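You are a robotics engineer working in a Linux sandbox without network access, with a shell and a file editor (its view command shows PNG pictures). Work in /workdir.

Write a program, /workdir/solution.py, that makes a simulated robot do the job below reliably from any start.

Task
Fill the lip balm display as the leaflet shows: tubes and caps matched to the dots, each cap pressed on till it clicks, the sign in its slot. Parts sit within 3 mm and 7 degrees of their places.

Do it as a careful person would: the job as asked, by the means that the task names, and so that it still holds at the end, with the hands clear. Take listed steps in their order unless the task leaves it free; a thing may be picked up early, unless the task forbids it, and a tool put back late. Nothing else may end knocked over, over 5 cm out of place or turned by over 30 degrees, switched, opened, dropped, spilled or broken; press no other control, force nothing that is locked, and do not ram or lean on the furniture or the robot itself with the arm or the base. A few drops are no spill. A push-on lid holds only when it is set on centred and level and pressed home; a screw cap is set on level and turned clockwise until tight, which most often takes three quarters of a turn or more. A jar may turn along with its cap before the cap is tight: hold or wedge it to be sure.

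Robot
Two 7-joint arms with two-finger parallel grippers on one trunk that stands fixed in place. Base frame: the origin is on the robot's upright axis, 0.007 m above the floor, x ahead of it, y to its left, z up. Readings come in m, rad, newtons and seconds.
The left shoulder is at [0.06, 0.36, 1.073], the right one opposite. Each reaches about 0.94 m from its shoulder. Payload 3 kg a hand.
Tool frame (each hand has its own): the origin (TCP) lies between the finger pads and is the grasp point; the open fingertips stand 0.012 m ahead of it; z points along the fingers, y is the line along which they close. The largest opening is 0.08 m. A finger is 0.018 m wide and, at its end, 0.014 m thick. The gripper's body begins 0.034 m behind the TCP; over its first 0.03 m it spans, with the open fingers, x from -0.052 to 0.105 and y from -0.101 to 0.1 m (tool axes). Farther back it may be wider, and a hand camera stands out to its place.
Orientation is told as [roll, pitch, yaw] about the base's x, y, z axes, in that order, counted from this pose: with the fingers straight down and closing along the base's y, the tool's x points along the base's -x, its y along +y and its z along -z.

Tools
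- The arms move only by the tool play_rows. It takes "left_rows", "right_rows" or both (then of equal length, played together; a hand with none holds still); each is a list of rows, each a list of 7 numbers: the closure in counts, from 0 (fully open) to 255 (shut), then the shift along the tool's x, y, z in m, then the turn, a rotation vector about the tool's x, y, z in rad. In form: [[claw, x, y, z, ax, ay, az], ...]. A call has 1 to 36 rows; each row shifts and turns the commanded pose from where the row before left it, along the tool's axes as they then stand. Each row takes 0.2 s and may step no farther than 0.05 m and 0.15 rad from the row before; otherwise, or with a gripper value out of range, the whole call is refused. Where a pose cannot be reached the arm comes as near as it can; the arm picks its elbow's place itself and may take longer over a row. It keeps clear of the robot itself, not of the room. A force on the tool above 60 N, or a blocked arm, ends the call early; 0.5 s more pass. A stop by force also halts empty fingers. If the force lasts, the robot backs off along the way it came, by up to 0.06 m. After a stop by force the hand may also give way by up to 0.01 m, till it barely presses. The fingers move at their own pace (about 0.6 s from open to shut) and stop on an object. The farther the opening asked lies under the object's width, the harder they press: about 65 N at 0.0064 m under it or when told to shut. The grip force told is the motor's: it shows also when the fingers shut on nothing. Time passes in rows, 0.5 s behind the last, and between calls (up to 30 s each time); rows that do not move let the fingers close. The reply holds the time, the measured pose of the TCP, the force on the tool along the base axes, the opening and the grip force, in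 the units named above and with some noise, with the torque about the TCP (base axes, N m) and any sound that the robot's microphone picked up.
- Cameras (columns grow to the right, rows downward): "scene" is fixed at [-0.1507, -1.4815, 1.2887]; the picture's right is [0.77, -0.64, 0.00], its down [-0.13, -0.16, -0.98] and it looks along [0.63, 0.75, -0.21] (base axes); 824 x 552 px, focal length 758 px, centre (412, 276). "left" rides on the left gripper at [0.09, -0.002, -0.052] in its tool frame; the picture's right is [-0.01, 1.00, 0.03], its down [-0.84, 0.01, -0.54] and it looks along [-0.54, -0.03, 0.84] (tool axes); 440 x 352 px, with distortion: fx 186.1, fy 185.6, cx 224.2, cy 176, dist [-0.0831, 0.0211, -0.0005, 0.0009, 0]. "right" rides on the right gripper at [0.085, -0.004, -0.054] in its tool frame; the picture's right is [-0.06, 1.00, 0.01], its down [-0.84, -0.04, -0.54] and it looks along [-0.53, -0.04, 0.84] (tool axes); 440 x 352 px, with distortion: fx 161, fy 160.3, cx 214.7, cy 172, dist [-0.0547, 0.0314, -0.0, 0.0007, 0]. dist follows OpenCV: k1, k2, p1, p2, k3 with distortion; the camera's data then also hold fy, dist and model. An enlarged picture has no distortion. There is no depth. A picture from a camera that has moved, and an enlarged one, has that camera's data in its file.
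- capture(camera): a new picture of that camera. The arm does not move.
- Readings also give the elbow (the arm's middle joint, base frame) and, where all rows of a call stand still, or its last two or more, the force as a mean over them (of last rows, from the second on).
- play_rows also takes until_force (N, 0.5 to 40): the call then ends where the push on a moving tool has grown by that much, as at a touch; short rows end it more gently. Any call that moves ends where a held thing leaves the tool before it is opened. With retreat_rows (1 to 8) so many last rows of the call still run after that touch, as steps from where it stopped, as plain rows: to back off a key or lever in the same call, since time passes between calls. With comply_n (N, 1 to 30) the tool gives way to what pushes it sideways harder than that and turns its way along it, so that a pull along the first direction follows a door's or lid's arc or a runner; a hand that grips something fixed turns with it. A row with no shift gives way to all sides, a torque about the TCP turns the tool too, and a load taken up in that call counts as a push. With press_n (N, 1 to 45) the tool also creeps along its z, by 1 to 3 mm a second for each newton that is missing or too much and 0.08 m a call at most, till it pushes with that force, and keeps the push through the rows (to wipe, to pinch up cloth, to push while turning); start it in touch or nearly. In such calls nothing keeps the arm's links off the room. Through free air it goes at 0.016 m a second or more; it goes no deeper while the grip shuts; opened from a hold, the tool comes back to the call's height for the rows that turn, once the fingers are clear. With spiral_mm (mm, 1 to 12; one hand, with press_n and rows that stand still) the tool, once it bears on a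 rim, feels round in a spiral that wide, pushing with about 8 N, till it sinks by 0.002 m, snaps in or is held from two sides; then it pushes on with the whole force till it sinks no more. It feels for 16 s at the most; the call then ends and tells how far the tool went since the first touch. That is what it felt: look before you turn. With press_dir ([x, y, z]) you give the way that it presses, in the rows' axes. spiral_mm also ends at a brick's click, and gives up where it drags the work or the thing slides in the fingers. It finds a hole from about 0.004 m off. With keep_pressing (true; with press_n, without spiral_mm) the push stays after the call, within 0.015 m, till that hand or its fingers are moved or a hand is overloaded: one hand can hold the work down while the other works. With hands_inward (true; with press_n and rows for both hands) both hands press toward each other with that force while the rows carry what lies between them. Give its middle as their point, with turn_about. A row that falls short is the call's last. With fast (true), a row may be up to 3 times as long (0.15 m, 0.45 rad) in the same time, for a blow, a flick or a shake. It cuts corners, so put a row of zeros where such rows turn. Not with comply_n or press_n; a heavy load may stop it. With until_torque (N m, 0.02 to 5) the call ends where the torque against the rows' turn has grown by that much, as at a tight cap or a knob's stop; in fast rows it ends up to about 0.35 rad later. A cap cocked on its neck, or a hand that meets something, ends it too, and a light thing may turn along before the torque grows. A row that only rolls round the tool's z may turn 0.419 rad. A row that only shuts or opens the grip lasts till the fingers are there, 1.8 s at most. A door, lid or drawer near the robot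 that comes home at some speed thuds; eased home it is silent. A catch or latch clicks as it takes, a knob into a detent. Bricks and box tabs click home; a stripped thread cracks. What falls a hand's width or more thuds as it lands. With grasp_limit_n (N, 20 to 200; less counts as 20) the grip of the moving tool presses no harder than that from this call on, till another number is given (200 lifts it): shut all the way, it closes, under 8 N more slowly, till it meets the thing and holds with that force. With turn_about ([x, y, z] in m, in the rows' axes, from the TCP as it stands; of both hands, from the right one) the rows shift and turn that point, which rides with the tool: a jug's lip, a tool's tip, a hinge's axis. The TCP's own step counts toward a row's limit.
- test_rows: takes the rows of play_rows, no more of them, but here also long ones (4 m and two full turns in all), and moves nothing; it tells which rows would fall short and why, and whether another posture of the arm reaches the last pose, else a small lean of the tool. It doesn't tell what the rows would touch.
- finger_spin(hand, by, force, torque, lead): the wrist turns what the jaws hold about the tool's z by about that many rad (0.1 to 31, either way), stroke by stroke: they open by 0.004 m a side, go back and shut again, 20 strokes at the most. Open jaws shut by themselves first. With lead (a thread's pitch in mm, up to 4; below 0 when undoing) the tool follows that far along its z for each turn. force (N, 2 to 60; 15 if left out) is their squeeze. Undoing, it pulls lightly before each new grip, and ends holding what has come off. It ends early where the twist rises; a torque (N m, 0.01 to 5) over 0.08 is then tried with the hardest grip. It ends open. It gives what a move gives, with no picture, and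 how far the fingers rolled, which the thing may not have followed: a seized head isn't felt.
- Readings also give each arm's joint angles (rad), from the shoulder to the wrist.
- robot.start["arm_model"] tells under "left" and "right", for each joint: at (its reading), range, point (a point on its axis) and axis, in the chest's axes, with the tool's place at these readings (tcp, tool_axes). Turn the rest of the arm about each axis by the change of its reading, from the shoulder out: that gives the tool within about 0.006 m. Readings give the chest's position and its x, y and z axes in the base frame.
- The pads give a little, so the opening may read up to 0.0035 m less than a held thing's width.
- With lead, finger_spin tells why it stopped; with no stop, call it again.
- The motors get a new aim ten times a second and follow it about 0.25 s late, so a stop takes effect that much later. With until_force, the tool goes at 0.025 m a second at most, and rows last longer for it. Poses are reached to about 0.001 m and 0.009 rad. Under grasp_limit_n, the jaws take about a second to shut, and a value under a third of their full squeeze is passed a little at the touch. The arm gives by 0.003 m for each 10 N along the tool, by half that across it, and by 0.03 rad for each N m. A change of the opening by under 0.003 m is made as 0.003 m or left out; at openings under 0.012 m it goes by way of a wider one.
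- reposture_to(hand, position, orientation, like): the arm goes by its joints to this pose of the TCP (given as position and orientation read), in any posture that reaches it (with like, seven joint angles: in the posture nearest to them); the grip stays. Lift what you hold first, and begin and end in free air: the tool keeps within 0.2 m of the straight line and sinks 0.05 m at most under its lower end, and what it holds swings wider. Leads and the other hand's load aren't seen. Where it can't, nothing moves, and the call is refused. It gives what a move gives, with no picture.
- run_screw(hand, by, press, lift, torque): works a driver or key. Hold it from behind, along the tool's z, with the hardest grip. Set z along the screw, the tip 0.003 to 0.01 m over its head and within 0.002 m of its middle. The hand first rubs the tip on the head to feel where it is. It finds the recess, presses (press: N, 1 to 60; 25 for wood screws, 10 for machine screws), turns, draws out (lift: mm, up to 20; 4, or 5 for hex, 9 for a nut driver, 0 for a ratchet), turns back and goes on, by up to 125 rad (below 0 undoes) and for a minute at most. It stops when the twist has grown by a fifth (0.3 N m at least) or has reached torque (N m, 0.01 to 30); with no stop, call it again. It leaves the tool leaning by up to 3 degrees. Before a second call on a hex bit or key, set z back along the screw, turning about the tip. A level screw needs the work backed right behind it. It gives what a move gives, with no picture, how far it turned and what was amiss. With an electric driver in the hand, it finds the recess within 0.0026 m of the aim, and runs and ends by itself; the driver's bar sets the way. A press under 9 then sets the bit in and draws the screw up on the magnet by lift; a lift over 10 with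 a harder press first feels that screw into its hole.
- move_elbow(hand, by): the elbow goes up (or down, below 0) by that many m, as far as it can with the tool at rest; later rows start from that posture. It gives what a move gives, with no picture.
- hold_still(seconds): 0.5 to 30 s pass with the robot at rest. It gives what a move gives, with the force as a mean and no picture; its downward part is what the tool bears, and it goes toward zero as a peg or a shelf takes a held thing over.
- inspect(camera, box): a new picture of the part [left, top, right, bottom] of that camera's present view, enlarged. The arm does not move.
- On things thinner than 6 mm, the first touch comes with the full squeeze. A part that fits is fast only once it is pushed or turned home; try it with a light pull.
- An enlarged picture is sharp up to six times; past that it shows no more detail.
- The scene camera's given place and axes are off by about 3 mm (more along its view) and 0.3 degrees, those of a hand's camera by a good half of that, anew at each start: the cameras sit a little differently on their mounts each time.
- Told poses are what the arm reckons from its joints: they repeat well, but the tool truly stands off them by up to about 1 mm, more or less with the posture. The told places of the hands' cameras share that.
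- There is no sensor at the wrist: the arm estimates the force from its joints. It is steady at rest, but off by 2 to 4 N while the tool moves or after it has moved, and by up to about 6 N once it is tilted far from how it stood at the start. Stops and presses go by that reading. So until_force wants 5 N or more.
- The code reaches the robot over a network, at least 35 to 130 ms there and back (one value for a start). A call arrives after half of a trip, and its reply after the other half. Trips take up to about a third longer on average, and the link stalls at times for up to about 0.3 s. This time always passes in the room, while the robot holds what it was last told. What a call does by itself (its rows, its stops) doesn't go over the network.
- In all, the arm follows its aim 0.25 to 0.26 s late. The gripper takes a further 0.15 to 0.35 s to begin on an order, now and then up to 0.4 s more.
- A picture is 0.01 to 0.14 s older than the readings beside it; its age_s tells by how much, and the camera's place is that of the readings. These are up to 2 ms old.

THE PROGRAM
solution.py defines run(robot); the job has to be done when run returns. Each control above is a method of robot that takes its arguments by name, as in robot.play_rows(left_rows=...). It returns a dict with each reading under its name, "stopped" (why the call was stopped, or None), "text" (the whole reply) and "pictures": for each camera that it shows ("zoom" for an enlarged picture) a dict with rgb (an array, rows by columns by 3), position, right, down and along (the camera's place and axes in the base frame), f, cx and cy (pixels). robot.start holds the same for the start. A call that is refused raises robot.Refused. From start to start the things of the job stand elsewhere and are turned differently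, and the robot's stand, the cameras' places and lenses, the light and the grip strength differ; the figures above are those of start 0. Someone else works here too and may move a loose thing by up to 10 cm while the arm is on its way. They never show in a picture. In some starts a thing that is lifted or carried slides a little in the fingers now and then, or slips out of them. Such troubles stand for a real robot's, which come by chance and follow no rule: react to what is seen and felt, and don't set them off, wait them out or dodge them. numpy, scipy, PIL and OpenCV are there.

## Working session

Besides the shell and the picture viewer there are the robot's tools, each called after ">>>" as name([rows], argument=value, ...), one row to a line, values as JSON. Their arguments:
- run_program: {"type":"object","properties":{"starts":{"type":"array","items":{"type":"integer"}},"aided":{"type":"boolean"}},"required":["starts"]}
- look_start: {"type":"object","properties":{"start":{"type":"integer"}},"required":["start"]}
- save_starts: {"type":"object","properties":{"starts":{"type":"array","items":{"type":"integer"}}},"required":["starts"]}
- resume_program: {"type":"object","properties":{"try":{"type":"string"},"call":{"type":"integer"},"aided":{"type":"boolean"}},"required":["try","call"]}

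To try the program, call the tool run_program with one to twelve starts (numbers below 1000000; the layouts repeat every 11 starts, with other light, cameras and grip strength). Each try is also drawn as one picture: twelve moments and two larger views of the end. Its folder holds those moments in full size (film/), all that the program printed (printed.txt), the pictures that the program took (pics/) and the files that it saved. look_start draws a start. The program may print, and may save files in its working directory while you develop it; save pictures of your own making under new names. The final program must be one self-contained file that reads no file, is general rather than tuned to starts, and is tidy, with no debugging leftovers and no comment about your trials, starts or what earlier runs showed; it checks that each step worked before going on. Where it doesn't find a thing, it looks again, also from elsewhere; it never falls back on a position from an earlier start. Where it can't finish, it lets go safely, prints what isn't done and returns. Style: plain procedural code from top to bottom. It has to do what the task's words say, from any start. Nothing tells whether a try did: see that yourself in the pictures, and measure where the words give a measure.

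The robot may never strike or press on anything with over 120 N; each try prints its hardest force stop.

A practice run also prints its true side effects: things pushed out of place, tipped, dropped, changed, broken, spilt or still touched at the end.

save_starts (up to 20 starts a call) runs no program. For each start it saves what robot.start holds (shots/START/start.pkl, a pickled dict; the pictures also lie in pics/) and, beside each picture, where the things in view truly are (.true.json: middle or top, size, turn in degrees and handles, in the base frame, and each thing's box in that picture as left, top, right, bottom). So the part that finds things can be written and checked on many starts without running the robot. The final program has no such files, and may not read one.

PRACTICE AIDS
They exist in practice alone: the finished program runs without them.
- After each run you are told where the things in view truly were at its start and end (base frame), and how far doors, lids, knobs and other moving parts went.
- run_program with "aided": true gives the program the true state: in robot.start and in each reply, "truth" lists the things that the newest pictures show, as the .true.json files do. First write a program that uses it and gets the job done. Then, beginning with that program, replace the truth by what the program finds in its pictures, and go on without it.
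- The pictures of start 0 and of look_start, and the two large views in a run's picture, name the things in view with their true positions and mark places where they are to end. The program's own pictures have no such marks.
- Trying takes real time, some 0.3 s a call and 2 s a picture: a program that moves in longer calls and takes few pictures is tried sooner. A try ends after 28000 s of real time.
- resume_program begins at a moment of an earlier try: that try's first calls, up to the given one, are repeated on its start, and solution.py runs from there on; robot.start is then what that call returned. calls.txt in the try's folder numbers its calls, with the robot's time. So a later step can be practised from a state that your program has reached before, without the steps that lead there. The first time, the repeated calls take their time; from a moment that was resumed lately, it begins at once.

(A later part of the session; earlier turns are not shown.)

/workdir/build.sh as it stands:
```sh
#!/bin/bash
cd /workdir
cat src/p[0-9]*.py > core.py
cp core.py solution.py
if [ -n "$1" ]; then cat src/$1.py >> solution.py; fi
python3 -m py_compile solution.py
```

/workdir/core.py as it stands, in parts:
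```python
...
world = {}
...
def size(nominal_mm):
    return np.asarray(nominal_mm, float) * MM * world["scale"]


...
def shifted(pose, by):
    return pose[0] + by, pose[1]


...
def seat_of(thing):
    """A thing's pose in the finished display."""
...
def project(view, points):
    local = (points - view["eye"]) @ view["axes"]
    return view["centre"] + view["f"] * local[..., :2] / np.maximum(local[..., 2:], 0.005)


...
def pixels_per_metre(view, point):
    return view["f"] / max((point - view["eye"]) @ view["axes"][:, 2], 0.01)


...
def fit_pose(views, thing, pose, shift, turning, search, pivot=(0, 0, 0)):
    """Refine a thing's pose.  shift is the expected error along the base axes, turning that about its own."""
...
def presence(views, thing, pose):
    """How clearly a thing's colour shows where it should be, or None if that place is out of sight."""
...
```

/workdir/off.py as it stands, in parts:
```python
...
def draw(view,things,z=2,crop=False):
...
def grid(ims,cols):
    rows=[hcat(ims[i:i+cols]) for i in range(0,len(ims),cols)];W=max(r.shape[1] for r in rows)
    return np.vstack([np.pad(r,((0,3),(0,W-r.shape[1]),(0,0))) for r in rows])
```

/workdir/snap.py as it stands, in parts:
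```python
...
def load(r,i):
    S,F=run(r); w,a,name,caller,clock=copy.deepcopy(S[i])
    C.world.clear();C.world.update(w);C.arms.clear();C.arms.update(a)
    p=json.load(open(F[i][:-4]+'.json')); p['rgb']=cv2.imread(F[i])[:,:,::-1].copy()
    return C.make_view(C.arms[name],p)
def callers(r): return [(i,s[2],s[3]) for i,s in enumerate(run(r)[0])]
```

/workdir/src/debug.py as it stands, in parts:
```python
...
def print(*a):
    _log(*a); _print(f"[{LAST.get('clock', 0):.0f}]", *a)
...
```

View /workdir/runs/030_start48/film.png

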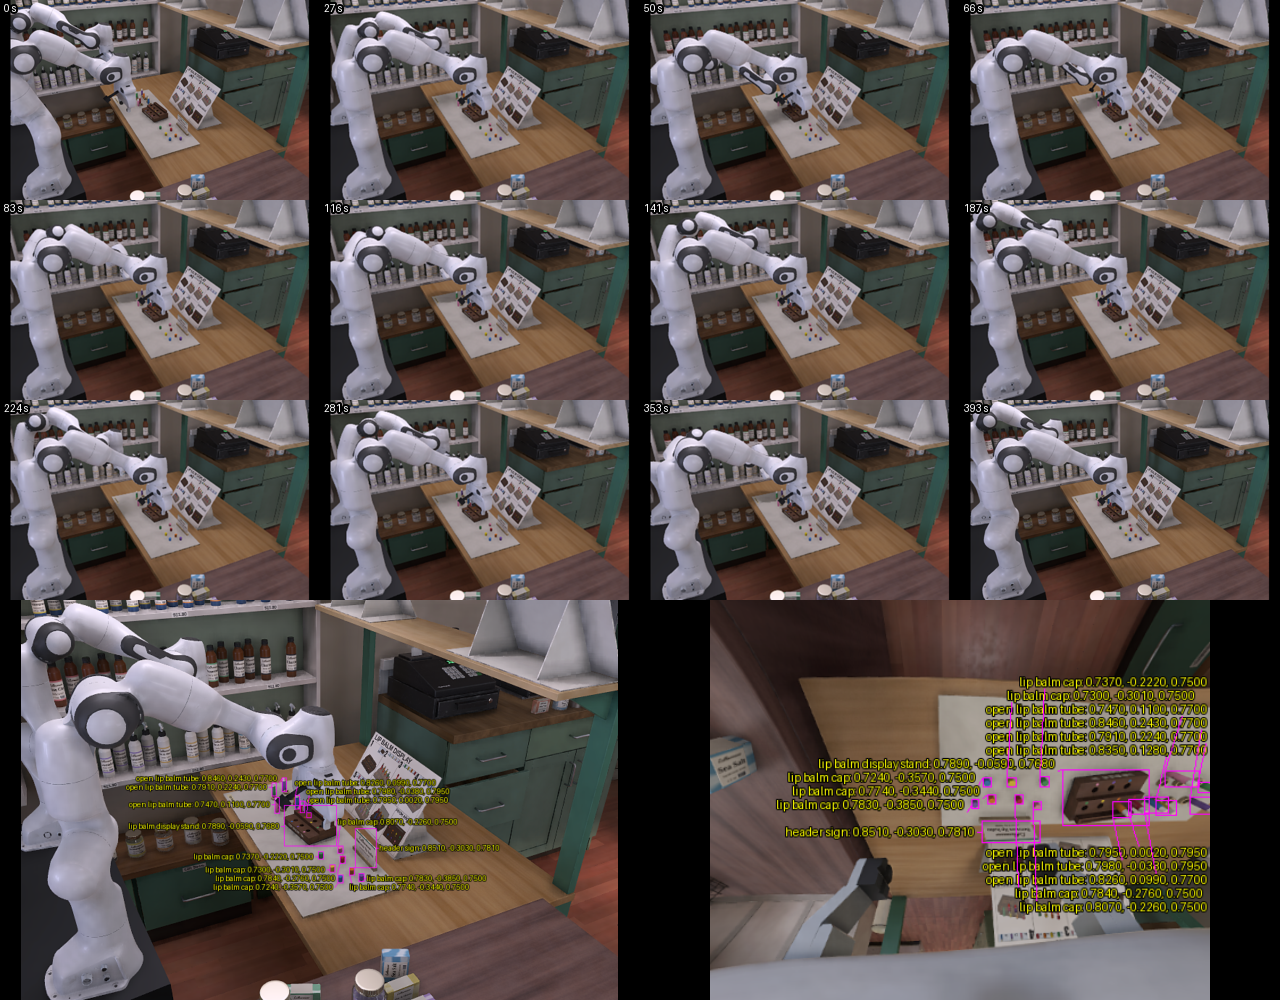

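```bash
cd /workdir && cat src/debug.py && cat snap.py && cat lg.sh mv.sh && ./build.sh debug
```

```text
# ================================================================ DEBUG (not part of the final program)
import pickle, time, traceback, copy
np.set_printoptions(precision=2, suppress=True, linewidth=200)
SNAPS, TRUTHS, LAST = [], [], {}
LOG, MOVES = open('log.txt', 'w'), open('moves.txt', 'w')
_print = print
def _log(*a): _print(f"[{LAST.get('clock', 0):.0f}]", *a, file=LOG, flush=True)
def print(*a):
    _log(*a); _print(f"[{LAST.get('clock', 0):.0f}]", *a)
_note = note
def note(reply):
    LAST['clock'], LAST['reply'] = reply['clock'], reply
    if 'truth' in reply: LAST['truth'] = reply['truth']
    first = reply['text'].split('\n')
    odd = [l for l in first if any(k in l.lower() for k in ('snap', 'click', 'thud', 'sound', 'short', 'left the', 'leaves', 'crack', 'heard'))]
    if odd: _log('   REPLY', [l[:200] for l in odd])
    elif reply['stopped'] and 'force on the tool changed' not in reply['stopped']: _log('   STOP', reply['stopped'])
    _note(reply)
_look = look
def look(robot, arm, points, margin=0.01):
    v = _look(robot, arm, points, margin)
    SNAPS.append(copy.deepcopy(({k: x for k, x in world.items() if k != 'views'}, arms, arm['name'], traceback.extract_stack()[-3].name + '>' + traceback.extract_stack()[-2].name, LAST.get('clock'))))
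    TRUTHS.append(LAST.get('truth'))
    return v
def _wrap(name, show):
    f = globals()[name]
    def g(*a, **k):
        r = f(*a, **k)
        try:
            s = show(r, *a, **k)
            if s: _log(name, f'#{len(SNAPS) - 1}', s)
        except Exception as e: _log(name, 'show failed', repr(e))
        return r
    globals()[name] = g
def _survey_errors():
    T = LAST.get('all', {})
    out = []
    for th, p in world['loose'].items():
        c = placed(p, (0, 0, LENGTH[th[0]] / 2))
        ts = [np.array(t['centre']) for t in T.values() if th[0] in t['name']]
        if ts:
            e = min(np.linalg.norm(c - t) for t in ts)
            if e > 0.003: out.append((th, round(float(e) * 1e3, 1)))
    return out
def _tool(arm, pose):
    if pose is None: return 'None'
    z = pose[1][:, 2]
    return f"{arm['name']} p={pose[0] * 1e3} spin={np.degrees(sum(wrist_turn(arm, pose))):.0f} tilt={np.degrees(angle_between(z, -UP)):.0f} stretch={stretch(arm, pose[0], z):.3f}"
def _inhand(arm):
    p, R = arm['in_hand']; return f"in_hand={p * 1e3} ang={np.degrees(np.arctan2(R[0, 2], -R[2, 2])):.1f}"
_wrap('calibrate_camera', lambda r, robot, arm: f"{arm['name']} {arm['camera_shift'] * 1e3}")
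_survey = survey
def survey(robot):
    LAST['all'] = {}
    _survey(robot)
_wrap('survey', lambda r, robot: f"mat={world['mat']:.4f} k={world['scale']:.4f} stand={world['stand'][0] * 1e3} {np.degrees(yaw_of(world['stand'][1])):.1f} loose={len(world['loose'])} lying={[t for t, p in world['loose'].items() if not is_upright(p)]} errors={_survey_errors()}")
_wrap('plan_part', lambda r, thing, goal: f"{thing} {'mat' if goal[0][0] else 'seat'} cost={r[0]:.1f} {_tool(r[1], r[2])}")
_wrap('plan_press', lambda r, cap: f"{cap} cost={r[0]:.1f} {_tool(r[1], r[2])}")
_wrap('plan_sign', lambda r: f"cost={r[0]:.1f} {_tool(r[1], r[2])} {r[3][0] * 1e3} slot={best_lean(r[1], r[3], obstacles(seat_of(SIGN)[0], SIGN))}")
_wrap('take', lambda r, robot, arm, thing, in_hand=None: f"{thing} w={arm['width'] * 1e3:.1f} {_inhand(arm)}")
def _err(thing, pose):
    T = LAST.get('truth')
    if not T: return ''
    T = T['things'] if isinstance(T, dict) else T
    c = placed(pose, (0, 0, LENGTH[thing[0]] / 2))
    T = [t for t in T if thing[0] in t['name']]
    if not T: return ' no truth'
    t = min(T, key=lambda t: np.linalg.norm(c - t['centre']))
    return f" err={(c - t['centre']) * 1e3} true tilt={t.get('tilt')} mine={np.degrees(angle_between(pose[1][:, 2], UP)):.1f}"
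_wrap('measure_in_hand', lambda r, arm, view: f'{r} ' + _inhand(arm) + _err(arm['held'], held_pose(arm)))
_wrap('measure_sign_in_hand', lambda r, arm, view: f"{_inhand(arm)}" + _err(SIGN, held_pose(arm)))
_wrap('measure_near_end', lambda r, arm, view: f"{_inhand(arm)}")
_wrap('corner_depths', lambda r, robot, arm: f"{r * 1e3} at {(held_pose(arm)[0] - slot_entry(0, 0)[0]) @ world['stand'][1] * 1e3} F={arm['force']}")
_wrap('plan_take_over', lambda r, giver: f"cost={r[0]:.1f} {_tool(other_arm(giver), tool_holding(held_pose(giver), r[1]))} giver {_tool(giver, giver['at'])}")
_wrap('hand_over', lambda r, robot, giver: f"w={other_arm(giver)['width']}")
_wrap('enter_slot', lambda r, robot, arm, lean, aside: f"{r} lean={lean / DEG:.0f} aside={aside}")
_wrap('line_up', lambda r, robot, arm: f"off={(held_pose(arm)[0] - r) * 1e3} vs seat={(r - mouth_of(arm['held'])) * 1e3} {_tool(arm, arm['at'])}")
_wrap('push_in', lambda r, robot, arm, mouth, depth: f"{r} off={(held_pose(arm)[0] - mouth) / world['scale'] * 1e3} F={arm['force']}")
_wrap('find_things', lambda r, views, last: f'{r:.2f} views={len(views)}')
_wrap('set_down', lambda r, robot, arm: f"{world['loose'][world['relayed'][-1]][0] * 1e3}")
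_wrap('insert_sign', lambda r, robot, arm: f"{(world['loose'][SIGN][0] - seat_of(SIGN)[0]) @ world['stand'][1] * 1e3} F={arm['force']}")
_wrap('pick_sign', lambda r, robot: str([(a['width'], a['force']) for a in arms.values() if a['held']]))
_wrap('find_clutter', lambda r, views: f'{len(r)}')
_wrap('is_wound_up', lambda r, arm: r and f"{arm['name']} {arm['joints']}")
_wrap('carry_over', lambda r, robot, arm, goals: len(goals) > 1 and f"{r[0][0] * 1e3} axis={r[0][1][:, 2]} {_tool(arm, r[1])}")
_wrap('feel_in', lambda r, robot, arm: 'spiral')
_wrap('confirm_seated', lambda r, robot, arm, thing: f"{thing} {(r[0] - seat_of(thing)[0]) * 1e3} {np.degrees(r[1][:2, 2])}")
_wrap('press_cap', lambda r, robot, cap: f"{cap} ok")
_wrap('confirm_sign', lambda r, robot, w: 'done' if SIGN in world['done'] else f"not right {(world['loose'][SIGN][0] - seat_of(SIGN)[0]) * 1e3} {np.degrees(world['loose'][SIGN][1][:2, 2])}")
_play = play
def play(robot, arm, poses, step=0.046, still=0, **options):
    want = (poses or [arm['aim']])[-1]
    try: r = _play(robot, arm, poses, step, still, **options)
    finally:
        rep = LAST['reply']; st = traceback.extract_stack()
        extra = [l for l in rep['text'].split('\n') if not l.startswith(('left_', 'right_', 'clock', 'chest'))]
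        _print(f"[{LAST['clock']:.1f}] {'>'.join(s.name for s in st[-4:-1] if s.name != 'g')} {arm['name'][0]} at={arm['at'][0] * 1e3} miss={(arm['at'][0] - want[0]) * 1e3} {np.degrees(Rotation.from_matrix(arm['at'][1] @ want[1].T).as_rotvec()).round(1)} F={arm['force']} T={np.array(rep[arm['name'] + '_ft_torque'])} w={arm['width'] * 1e3:.1f} g={rep[arm['name'] + '_gripper_force']} q={np.array(rep[arm['name'] + '_joint angles'])} {extra}", file=MOVES, flush=True)
    if 'press_n' in options: _log('   press', options['press_n'], arm['force'], arm['at'][0] * 1e3)
    return r
_run = run
class _Robot:
    def __init__(self, robot): self.robot = robot
    def __getattr__(self, name): return getattr(self.robot, name)
    def inspect(self, **k):
        r = self.robot.inspect(**k)
        LAST['truth'] = T = r.get('truth')
        if T:
            for t in (T['things'] if isinstance(T, dict) else T): LAST.setdefault('all', {})[t['name'], tuple(t['centre'])] = t
        return r
def run(robot):
    t = time.time()
    try: _run(_Robot(robot))
    finally:
        pickle.dump(SNAPS, open('snaps.pkl', 'wb')); pickle.dump(TRUTHS, open('truths.pkl', 'wb')); _log('real', round(time.time() - t), 'cpu', round(time.process_time()), 'pictures', len(SNAPS))
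# deliberate drops (development only)
DROPS = {}
_take2 = take
def take(robot, arm, thing, in_hand=None):
    _take2(robot, arm, thing)
    LAST['takes'] = LAST.get('takes', 0) + 1
    if DROPS.get('when', lambda n, thing: False)(LAST['takes'], thing): LAST['drop'] = arm['name']
_travel = travel
def travel(robot, arm, pose):
    LAST['armed'] = LAST.get('drop') == arm['name']
    try: _travel(robot, arm, pose)
    finally: LAST['armed'] = False
def _play_rows(self, **k):
    key = str(LAST.get('drop')) + '_rows'
    if not (LAST.get('armed') and key in k): return self.robot.play_rows(**k)
    rng = LAST.setdefault('rng', np.random.default_rng(int(world['mat'] * 1e7) + DROPS.get('seed', 0)))
    LAST['drop'] = None
    rows = [list(r) for r in k[key]]
    i = int(rng.integers(1, max(min(len(rows) - 4, 26), 2)))
    rows = rows[:i + 3]
    for r in rows[i:]: r[0] = 170
    r = dict(self.robot.play_rows(**{key: rows + [[170] + [0] * 6] * 2 + [[255] + [0] * 6] * 3}))
    r['stopped'] = 'the held thing left the tool (test)'; r['text'] += '\nthe held thing left the tool (test)'
    _log('DROP at', np.array(r[key[:-5] + '_position']) * 1e3)
    return r
_Robot.play_rows = _play_rows
"""load(run, i): restore world/arms at picture i of a debug run and return its view."""
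import pickle,glob,json,copy,numpy as np,cv2,core as C
from off import draw,grid
np.set_printoptions(precision=2,suppress=True,linewidth=190)
_c={}
def run(r):
    d=(glob.glob(f'runs/{r}') or glob.glob(f'runs/{r}*'))[0]
    if d not in _c: _c[d]=pickle.load(open(d+'/snaps.pkl','rb')),sorted(glob.glob(d+'/pics/*_zoom.png'),key=lambda f:int(f.split('/')[-1].split('_')[0]))
    return _c[d]
def load(r,i):
    S,F=run(r); w,a,name,caller,clock=copy.deepcopy(S[i])
    C.world.clear();C.world.update(w);C.arms.clear();C.arms.update(a)
    p=json.load(open(F[i][:-4]+'.json')); p['rgb']=cv2.imread(F[i])[:,:,::-1].copy()
    return C.make_view(C.arms[name],p)
def callers(r): return [(i,s[2],s[3]) for i,s in enumerate(run(r)[0])]
#!/bin/bash
# lg.sh run from to : log lines between robot times
awk -v a=${2:-0} -v b=${3:-99999} '{t=substr($1,2,length($1)-2)+0; if(t>=a&&t<=b) print}' runs/$1/log.txt | grep -v "   press" | cut -c1-${W:-175}
#!/bin/bash
awk -v a=${2:-0} -v b=${3:-99999} '{t=substr($1,2,length($1)-2)+0; if(t>=a&&t<=b) print}' runs/$1/moves.txt | sed -E 's/ q=\[[^]]*\]//; s/"(left|right) joints allow[^"]*"//g; s/ +/ /g' | cut -c1-${W:-190}
```

>>> run_program(starts=[48,49,55,50], aided=true)

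```text
start 48: the program ran to its end; ended at 907 s after 600 calls; force stops 0; side effects: none; picture: runs/031_start48/film.png
truly, at the start (base frame, m): lip balm display stand middle [0.789, -0.059, 0.768], turned -88.0 degrees; open lip balm tube middle [0.775, 0.138, 0.77], turned 13.0 degrees; open lip balm tube middle [0.836, 0.195, 0.77], turned -87.0 degrees; open lip balm tube middle [0.835, 0.128, 0.77], turned 104.0 degrees; open lip balm tube middle [0.791, 0.224, 0.77], turned 121.0 degrees; open lip balm tube middle [0.826, 0.099, 0.77], turned -141.0 degrees; open lip balm tube middle [0.846, 0.243, 0.77], turned 126.0 degrees; open lip balm tube middle [0.747, 0.11, 0.77], turned 33.0 degrees; header sign middle [0.851, -0.303, 0.781], turned 84.0 degrees; lip balm cap middle [0.784, -0.276, 0.75], turned 54.0 degrees; lip balm cap middle [0.774, -0.344, 0.75], turned -77.0 degrees; lip balm cap middle [0.73, -0.301, 0.75], turned -96.0 degrees; lip balm cap middle [0.737, -0.222, 0.75], turned -64.0 degrees; lip balm cap middle [0.724, -0.357, 0.75], turned 82.0 degrees; lip balm cap middle [0.783, -0.385, 0.75], turned 115.0 degrees; lip balm cap middle [0.807, -0.226, 0.75], turned 74.0 degrees
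truly, at the end (base frame, m): lip balm display stand middle [0.789, -0.059, 0.768], turned -88.0 degrees; open lip balm tube middle [0.796, 0.003, 0.795], turned -18.0 degrees; open lip balm tube middle [0.798, -0.038, 0.795], turned -147.0 degrees; open lip balm tube middle [0.799, -0.078, 0.795], turned 123.0 degrees; open lip balm tube middle [0.801, -0.119, 0.795], turned 152.0 degrees; open lip balm tube middle [0.756, -0.019, 0.781], turned -92.0 degrees; open lip balm tube middle [0.758, -0.06, 0.781], turned 116.0 degrees; open lip balm tube middle [0.76, -0.101, 0.781], turned 43.0 degrees; header sign middle [0.831, -0.057, 0.819], turned 92.0 degrees; lip balm cap middle [0.796, 0.003, 0.821], turned 85.0 degrees; lip balm cap middle [0.798, -0.038, 0.821], turned 3.0 degrees; lip balm cap middle [0.799, -0.078, 0.821], turned -96.0 degrees; lip balm cap middle [0.801, -0.119, 0.821], turned -63.0 degrees; lip balm cap middle [0.756, -0.019, 0.807], turned 32.0 degrees; lip balm cap middle [0.758, -0.06, 0.807], turned 115.0 degrees; lip balm cap middle [0.76, -0.101, 0.807], turned 103.0 degrees
[85] Trouble: the red cap is no longer where it was
[119] Trouble: the orange cap is no longer where it was
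[153] Trouble: the red cap is no longer where it was
[190] Trouble: the orange cap is no longer where it was
[224] Trouble: the blue cap is no longer where it was
[258] Trouble: the yellow cap is no longer where it was
[294] Trouble: the yellow cap is no longer where it was
[327] Trouble: the blue cap is no longer where it was
[907] The display is filled.

start 49: the program ran to its end; ended at 697 s after 445 calls; force stops 0; side effects: none; picture: runs/031_start49/film.png
truly, at the start (base frame, m): lip balm display stand middle [0.806, 0.038, 0.778], turned -108.0 degrees; open lip balm tube middle [0.803, 0.223, 0.781], turned 99.0 degrees; open lip balm tube middle [0.753, 0.185, 0.781], turned -32.0 degrees; open lip balm tube middle [0.806, 0.336, 0.781], turned 117.0 degrees; open lip balm tube middle [0.824, 0.18, 0.781], turned 97.0 degrees; open lip balm tube middle [0.745, 0.255, 0.781], turned 178.0 degrees; open lip balm tube middle [0.826, 0.277, 0.781], turned -143.0 degrees; open lip balm tube middle [0.766, 0.303, 0.781], turned -157.0 degrees; header sign middle [0.865, -0.219, 0.792], turned 90.0 degrees; lip balm cap middle [0.793, -0.163, 0.76], turned -117.0 degrees; lip balm cap middle [0.821, -0.142, 0.76], turned 30.0 degrees; lip balm cap middle [0.801, -0.25, 0.76], turned -165.0 degrees; lip balm cap middle [0.746, -0.151, 0.76], turned -77.0 degrees; lip balm cap middle [0.727, -0.203, 0.76], turned -132.0 degrees; lip balm cap middle [0.82, -0.297, 0.76], turned 11.0 degrees; lip balm cap middle [0.756, -0.264, 0.76], turned -61.0 degrees
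truly, at the end (base frame, m): lip balm display stand middle [0.81, 0.038, 0.778], turned -108.0 degrees; open lip balm tube middle [0.838, 0.094, 0.806], turned 99.0 degrees; open lip balm tube middle [0.825, 0.055, 0.806], turned -121.0 degrees; open lip balm tube middle [0.813, 0.016, 0.806], turned 107.0 degrees; open lip balm tube middle [0.8, -0.023, 0.806], turned 46.0 degrees; open lip balm tube middle [0.792, 0.087, 0.792], turned -138.0 degrees; open lip balm tube middle [0.78, 0.049, 0.792], turned -83.0 degrees; open lip balm tube middle [0.767, 0.009, 0.792], turned -95.0 degrees; header sign middle [0.853, 0.024, 0.83], turned 72.0 degrees; lip balm cap middle [0.838, 0.094, 0.832], turned 63.0 degrees; lip balm cap middle [0.825, 0.055, 0.832], turned 120.0 degrees; lip balm cap middle [0.813, 0.016, 0.832], turned -146.0 degrees; lip balm cap middle [0.8, -0.023, 0.832], turned -107.0 degrees; lip balm cap middle [0.792, 0.087, 0.818], turned -170.0 degrees; lip balm cap middle [0.78, 0.049, 0.818], turned -16.0 degrees; lip balm cap middle [0.767, 0.009, 0.818], turned -86.0 degrees
[389] Trouble: the blue tube is no longer between the fingers
[697] The display is filled.

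start 55: the program ran to its end; ended at 572 s after 392 calls; force stops 0; side effects: none; picture: runs/031_start55/film.png
truly, at the start (base frame, m): lip balm display stand middle [0.767, -0.03, 0.771], turned -112.0 degrees; open lip balm tube middle [0.774, 0.243, 0.773], turned -137.0 degrees; open lip balm tube middle [0.762, 0.142, 0.773], turned -21.0 degrees; open lip balm tube middle [0.752, 0.208, 0.773], turned -92.0 degrees; open lip balm tube middle [0.822, 0.182, 0.773], turned -41.0 degrees; open lip balm tube middle [0.851, 0.2, 0.773], turned 37.0 degrees; open lip balm tube middle [0.821, 0.139, 0.773], turned 179.0 degrees; open lip balm tube middle [0.846, 0.29, 0.773], turned -151.0 degrees; header sign middle [0.831, -0.288, 0.785], turned 85.0 degrees; lip balm cap middle [0.778, -0.325, 0.752], turned -119.0 degrees; lip balm cap middle [0.763, -0.206, 0.752], turned -35.0 degrees; lip balm cap middle [0.713, -0.217, 0.752], turned 14.0 degrees; lip balm cap middle [0.74, -0.354, 0.752], turned -17.0 degrees; lip balm cap middle [0.777, -0.242, 0.752], turned 148.0 degrees; lip balm cap middle [0.698, -0.308, 0.752], turned -150.0 degrees; lip balm cap middle [0.693, -0.27, 0.752], turned -51.0 degrees
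truly, at the end (base frame, m): lip balm display stand middle [0.767, -0.029, 0.771], turned -112.0 degrees; open lip balm tube middle [0.801, 0.027, 0.8], turned -87.0 degrees; open lip balm tube middle [0.785, -0.013, 0.8], turned 50.0 degrees; open lip balm tube middle [0.768, -0.053, 0.8], turned -103.0 degrees; open lip balm tube middle [0.752, -0.092, 0.8], turned -91.0 degrees; open lip balm tube middle [0.753, 0.023, 0.785], turned 27.0 degrees; open lip balm tube middle [0.737, -0.016, 0.785], turned -121.0 degrees; open lip balm tube middle [0.721, -0.056, 0.785], turned -101.0 degrees; header sign middle [0.81, -0.047, 0.825], turned 68.0 degrees; lip balm cap middle [0.801, 0.027, 0.827], turned -131.0 degrees; lip balm cap middle [0.785, -0.013, 0.827], turned 66.0 degrees; lip balm cap middle [0.768, -0.053, 0.827], turned 24.0 degrees; lip balm cap middle [0.752, -0.092, 0.827], turned 1.0 degrees; lip balm cap middle [0.753, 0.023, 0.812], turned 158.0 degrees; lip balm cap middle [0.737, -0.016, 0.812], turned 159.0 degrees; lip balm cap middle [0.721, -0.056, 0.812], turned -91.0 degrees
[572] The display is filled.

start 50: the program ran to its end; ended at 803 s after 508 calls; force stops 0; side effects: none; picture: runs/031_start50/film.png
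truly, at the start (base frame, m): lip balm display stand middle [0.785, 0.104, 0.767], turned -103.0 degrees; open lip balm tube middle [0.808, 0.308, 0.77], turned -42.0 degrees; open lip balm tube middle [0.805, 0.412, 0.77], turned 148.0 degrees; open lip balm tube middle [0.729, 0.369, 0.77], turned 146.0 degrees; open lip balm tube middle [0.801, 0.278, 0.77], turned -171.0 degrees; open lip balm tube middle [0.73, 0.318, 0.77], turned -125.0 degrees; open lip balm tube middle [0.734, 0.42, 0.77], turned -43.0 degrees; open lip balm tube middle [0.775, 0.385, 0.77], turned 174.0 degrees; header sign middle [0.887, -0.112, 0.781], turned 93.0 degrees; lip balm cap middle [0.825, -0.069, 0.748], turned -64.0 degrees; lip balm cap middle [0.753, -0.18, 0.748], turned -54.0 degrees; lip balm cap middle [0.779, -0.103, 0.748], turned 154.0 degrees; lip balm cap middle [0.803, -0.04, 0.748], turned 104.0 degrees; lip balm cap middle [0.751, -0.061, 0.748], turned 144.0 degrees; lip balm cap middle [0.812, -0.178, 0.748], turned -101.0 degrees; lip balm cap middle [0.806, -0.125, 0.748], turned -167.0 degrees
truly, at the end (base frame, m): lip balm display stand middle [0.786, 0.105, 0.767], turned -103.0 degrees; open lip balm tube middle [0.81, 0.165, 0.796], turned 15.0 degrees; open lip balm tube middle [0.8, 0.123, 0.796], turned 78.0 degrees; open lip balm tube middle [0.79, 0.081, 0.796], turned 96.0 degrees; open lip balm tube middle [0.781, 0.041, 0.796], turned 179.0 degrees; open lip balm tube middle [0.763, 0.153, 0.781], turned 95.0 degrees; open lip balm tube middle [0.754, 0.113, 0.781], turned 7.0 degrees; open lip balm tube middle [0.744, 0.071, 0.781], turned -125.0 degrees; header sign middle [0.83, 0.095, 0.821], turned 77.0 degrees; lip balm cap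 middle [0.81, 0.165, 0.823], turned 68.0 degrees; lip balm cap middle [0.8, 0.123, 0.823], turned 55.0 degrees; lip balm cap middle [0.79, 0.081, 0.823], turned -166.0 degrees; lip balm cap middle [0.781, 0.041, 0.823], turned 124.0 degrees; lip balm cap middle [0.763, 0.153, 0.808], turned 124.0 degrees; lip balm cap middle [0.754, 0.113, 0.808], turned -132.0 degrees; lip balm cap middle [0.744, 0.071, 0.808], turned 173.0 degrees
[248] Trouble: the yellow cap is not seen in its place
[279] Trouble: the yellow cap is not seen in its place
[803] The display is filled.
```

```bash
cd /workdir && ./lg.sh 031_start48 0 130; cat off.py | head -40; python3 -c "
import snap
print([c for c in snap.callers('031_start48')][:50])"
```

```text
[2] calibrate_camera #0 left [-0.96 -2.23 -3.04]
[5] calibrate_camera #1 right [ 0.7  -0.2   0.06]
[15] find_things #13 0.67 views=12
[15] find_clutter #13 2
[15] survey #13 mat=0.7416 k=0.9229 stand=[786.37 -59.56 740.7 ] 2.4 loose=15 lying=[] errors=[(('sign', 'stripe'), 4.2), (('tube', 'blue'), 3.8)]
[15] plan_part #13 ('tube', 'red') seat cost=0.5 left p=[773.99 137.67 786.16] spin=20 tilt=15 stretch=0.628
[40] take #15 ('tube', 'red') w=14.1 in_hand=[10.7   0.   42.44] ang=-14.8
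[43] measure_in_hand #16 True in_hand=[11.23 -0.08 42.02] ang=-14.8 err=[-0.18  0.92 -0.66] true tilt=1 mine=0.2
[44] measure_in_hand #17 True in_hand=[11.59 -0.25 41.66] ang=-14.8 err=[-0.15  0.13  0.5 ] true tilt=1 mine=0.2
[47] line_up #17 off=[ 0.3  -0.21  5.42] vs seat=[0. 0. 0.] left p=[795.6   2.5 833.1] spin=-10 tilt=15 stretch=0.685
[49] push_in #17 True off=[  0.65  -0.33 -20.46] F=[-0.4  0.  -0.4]
[52] confirm_seated #18 ('tube', 'red') [-0.18 -0.15  0.26] [-0.69  0.29]
[52] plan_part #18 ('tube', 'orange') seat cost=1.8 left p=[832.68 193.59 790.86] spin=10 tilt=20 stretch=0.652
[66] take #20 ('tube', 'orange') w=13.9 in_hand=[15.73  0.   46.25] ang=-20.2
[70] measure_in_hand #21 True in_hand=[15.66  0.11 46.65] ang=-20.2 err=[-0.27 -0.19 -0.36] true tilt=1 mine=0.1
[72] measure_in_hand #22 True in_hand=[15.96  0.08 46.27] ang=-20.2 err=[-0.02  0.86 -0.09] true tilt=1 mine=0.1
[75] line_up #22 off=[ 0.36 -0.06  4.96] vs seat=[0. 0. 0.] left p=[796.3 -37.  838.3] spin=-50 tilt=20 stretch=0.690
[77] push_in #22 True off=[  0.7   -0.74 -20.62] F=[-0.3 -0.6  2.9]
[81] confirm_seated #23 ('tube', 'orange') [0.1  0.34 0.59] [-0.04  0.79]
[81] plan_part #23 ('tube', 'yellow') seat cost=7.5 left p=[833.74 126.65 789.32] spin=50 tilt=25 stretch=0.699
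[81] plan_part #23 ('tube', 'yellow') mat cost=6.2 left p=[834.1  127.07 789.52] spin=-130 tilt=15 stretch=0.707
[81] plan_part #23 ('tube', 'green') seat cost=3.6 left p=[788.3  224.08 789.9 ] spin=-60 tilt=35 stretch=0.602
[85] Trouble: the red cap is no longer where it was
[101] find_things #36 0.64 views=12
[101] find_clutter #36 2
[101] survey #36 mat=0.7416 k=0.9229 stand=[786.32 -59.73 741.02] 2.4 loose=13 lying=[] errors=[(('sign', 'stripe'), 4.2), (('tube', 'blue'), 3.2)]
[101] plan_part #36 ('tube', 'yellow') seat cost=7.2 left p=[834.5  127.07 790.45] spin=50 tilt=25 stretch=0.699
[101] plan_part #36 ('tube', 'yellow') mat cost=6.2 left p=[834.86 127.49 790.65] spin=-130 tilt=15 stretch=0.707
[101] plan_part #36 ('tube', 'green') seat cost=3.4 left p=[789.59 225.35 789.96] spin=-60 tilt=35 stretch=0.603
[119] Trouble: the orange cap is no longer where it was
import pickle,numpy as np,cv2,core as C
from geo import truth,STARTS,hcat
np.set_printoptions(precision=2,suppress=True,linewidth=170)
def getview(h,f):
    r=pickle.load(open(f,'rb')); rd=dict(r['readings']); rd['text']=''
    C.note(rd)
    return C.make_view(C.arms[h],r['pictures']['zoom'])
def setup(s):
    d=f'runs/006_start{s}/'; g=truth(s)
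    C.world.update(mat=0.75,scale=0.96,stand=None,loose={},done=set(),clicks=0,far=0)
    for h,side in (('left',1),('right',-1)):
        m=pickle.load(open(d+f'pad_{h}.pkl','rb'))['mount']; l,_,rr=np.linalg.svd(m['R'])
        C.arms[h]=dict(name=h,side=side,shoulder=np.array([0.06,0.36*side,1.073]),held=None,camera_axes=l@rr,camera_place=m['t'],camera_shift=np.zeros(3),white=np.ones(3),width=0.08)
    for h,arm in C.arms.items():
        v=getview(h,d+f'pad_{h}.pkl');T=v['tool']
        n,share,cnt=C.fit_outline([v],lambda n,view:C.pad_outline((T[0]+v['axes']@n,T[1]),arm['width']),[0.001,0.001,0.003],0.006,lambda v,p:np.zeros(len(p),bool))
        arm['camera_shift']=-arm['camera_axes']@n
        C.balance_white(getview(h,d+f'wide_{h}.pkl'))
    return d,g
def draw(view,things,z=2,crop=False):
    im=np.clip(255*(view['rgb']/255)**0.75,0,255).astype(np.uint8)[:,:,::-1]
    im=cv2.resize(im,None,fx=z,fy=z,interpolation=cv2.INTER_CUBIC)
    for thing,pose in things.items():
        strokes=C.outline_of(thing,pose,view,pose)
        n,e,vis,found=C.match_outline(view,strokes,3,C.hidden_test(thing,('tube',thing[1])))
        px=C.project(view,np.concatenate([s[0] for s in strokes]))
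        for p,q,v,f in zip(px,e,vis,found):
            if not np.all(np.abs(p)<5000): continue
            ok=f and np.linalg.norm(p-q)<1.3
            cv2.circle(im,tuple(np.round(((p+0.5)*z-0.5)*4).astype(int).tolist()),4,(0,255,0) if ok else (0,0,255) if v else (255,128,0),-1,cv2.LINE_AA,2)
    if crop:
        lo=np.maximum((px.min(0)-12)*z,0).astype(int);hi=((px.max(0)+12)*z).astype(int); im=im[lo[1]:hi[1],lo[0]:hi[0]]
    return im[::-1,::-1].copy()
def grid(ims,cols):
    rows=[hcat(ims[i:i+cols]) for i in range(0,len(ims),cols)];W=max(r.shape[1] for r in rows)
    return np.vstack([np.pad(r,((0,3),(0,W-r.shape[1]),(0,0))) for r in rows])
[(0, 'left', 'g>calibrate_camera'), (1, 'right', 'g>calibrate_camera'), (2, 'left', 'survey>overview'), (3, 'left', 'survey>overview'), (4, 'left', 'survey>overview'), (5, 'right', 'survey>overview'), (6, 'right', 'survey>overview'), (7, 'right', 'survey>overview'), (8, 'left', 'survey>overview'), (9, 'left', 'survey>overview'), (10, 'left', 'survey>overview'), (11, 'right', 'survey>overview'), (12, 'right', 'survey>overview'), (13, 'right', 'survey>overview'), (14, 'left', 'pick_part>approach'), (15, 'left', 'approach>look_at'), (16, 'left', 'fit_part>look_at'), (17, 'left', 'line_up>look_at'), (18, 'left', 'confirm_seated>look_at'), (19, 'left', 'pick_part>approach'), (20, 'left', 'approach>look_at'), (21, 'left', 'fit_part>look_at'), (22, 'left', 'line_up>look_at'), (23, 'left', 'confirm_seated>look_at'), (24, 'left', 'pick_part>approach'), (25, 'right', 'survey>overview'), (26, 'right', 'survey>overview'), (27, 'right', 'survey>overview'), (28, 'left', 'survey>overview'), (29, 'left', 'survey>overview'), (30, 'left', 'survey>overview'), (31, 'left', 'survey>overview'), (32, 'left', 'survey>overview'), (33, 'left', 'survey>overview'),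 (34, 'right', 'survey>overview'), (35, 'right', 'survey>overview'), (36, 'right', 'survey>overview'), (37, 'left', 'pick_part>approach'), (38, 'right', 'survey>overview'), (39, 'right', 'survey>overview'), (40, 'right', 'survey>overview'), (41, 'left', 'survey>overview'), (42, 'left', 'survey>overview'), (43, 'left', 'survey>overview'), (44, 'left', 'survey>overview'), (45, 'left', 'survey>overview'), (46, 'left', 'survey>overview'), (47, 'right', 'survey>overview'), (48, 'right', 'survey>overview'), (49, 'right', 'survey>overview')]
```

```bash
cd /workdir && ./lg.sh 031_start50 225 310
```

```text
[225] take #41 ('cap', 'yellow') w=15.2 in_hand=[ 5.14  0.   16.15] ang=-19.9
[229] measure_in_hand #42 True in_hand=[ 4.99 -0.14 16.62] ang=-19.9 err=[-0.5  -1.05  0.06] true tilt=0 mine=0.1
[230] measure_in_hand #44 True in_hand=[ 5.02 -0.01 16.56] ang=-19.9 err=[-1.1  -0.95  0.31] true tilt=0 mine=0.1
[233] line_up #44 off=[-0.13  0.08  4.08] vs seat=[ 0.07 -0.26  0.45] right p=[787.1  80.3 849. ] spin=30 tilt=20 stretch=0.699
[235] push_in #44 True off=[  0.29   0.51 -13.93] F=[-2.1 -2.2  2.8]
[238] plan_press #44 ('cap', 'yellow') cost=4.1 left p=[787.94  80.91 844.68] spin=-70 tilt=0 stretch=0.692
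[248] Trouble: the yellow cap is not seen in its place
[265] find_things #57 0.74 views=12
[265] find_clutter #57 0
[265] survey #57 mat=0.7394 k=0.9634 stand=[781.92 104.55 739.84] -13.2 loose=9 lying=[] errors=[(('sign', 'stripe'), 3.6), (('cap', 'red'), 3.1), (('cap', 'green'), 3.0)]
[265] plan_press #57 ('cap', 'yellow') cost=4.1 left p=[786.46  81.71 845.01] spin=-70 tilt=0 stretch=0.690
[279] Trouble: the yellow cap is not seen in its place
[295] find_things #70 0.72 views=12
[295] find_clutter #70 0
[295] survey #70 mat=0.7394 k=0.9634 stand=[782.57 104.53 739.47] -13.1 loose=9 lying=[] errors=[(('sign', 'stripe'), 3.5)]
[295] plan_press #70 ('cap', 'yellow') cost=4.1 left p=[787.15  81.7  844.64] spin=-70 tilt=0 stretch=0.691
[310] confirm_seated #71 ('cap', 'yellow') [0.   0.   1.93] [0. 0.]
```

```bash
cd /workdir && cat > t_a.py <<'E'
import snap,core as C,cv2,numpy as np
v=snap.load('031_start48',24)
for t,p in C.world['loose'].items():
    print(t,C.presence([v],t,p),round(C.pixels_per_metre(v,p[0])*0.016,1), C.project(v,p[0]))
a=snap.draw(v,{t:p for t,p in C.world['loose'].items()})
v=snap.load('031_start50',45)
cap=('cap','yellow')
st=C.shifted(C.seat_of(cap),C.size(2)*C.UP)
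pose,share=C.fit_pose([v],cap,st,(0.6e-3,0.6e-3,2e-3),(0.02,0.02,0),0.005)
print(share,(pose[0]-st[0])*1e3)
b=snap.draw(v,{cap:pose})
cv2.imwrite('v/a.png',snap.grid([a,b],2))
E
python3 t_a.py
```

```text
('sign', 'stripe') None 4.8 [175.   199.64]
('tube', 'yellow') 0.3985507332760355 11.8 [237.7  128.65]
('tube', 'green') 0.5978260869565218 20.1 [247.95  43.31]
('tube', 'blue') 0.42323369046916137 11.0 [222.17 136.69]
('tube', 'purple') 0.6376811732416569 18.3 [312.98  62.4 ]
('tube', 'pink') 0.7180706314418628 13.6 [166.07 108.51]
('cap', 'red') 0.0 5.3 [155.1  194.33]
('cap', 'orange') 0.0 4.9 [149.1 198.9]
('cap', 'yellow') 0.0 5.4 [133.73 192.89]
('cap', 'green') 0.0 6.1 [137.9  185.79]
('cap', 'blue') 0.0 5.0 [130.93 197.08]
('cap', 'purple') None 4.6 [150.53 202.03]
('cap', 'pink') None 5.6 [166.54 191.49]
0.0 [ 1.06  0.45 -2.08]
```

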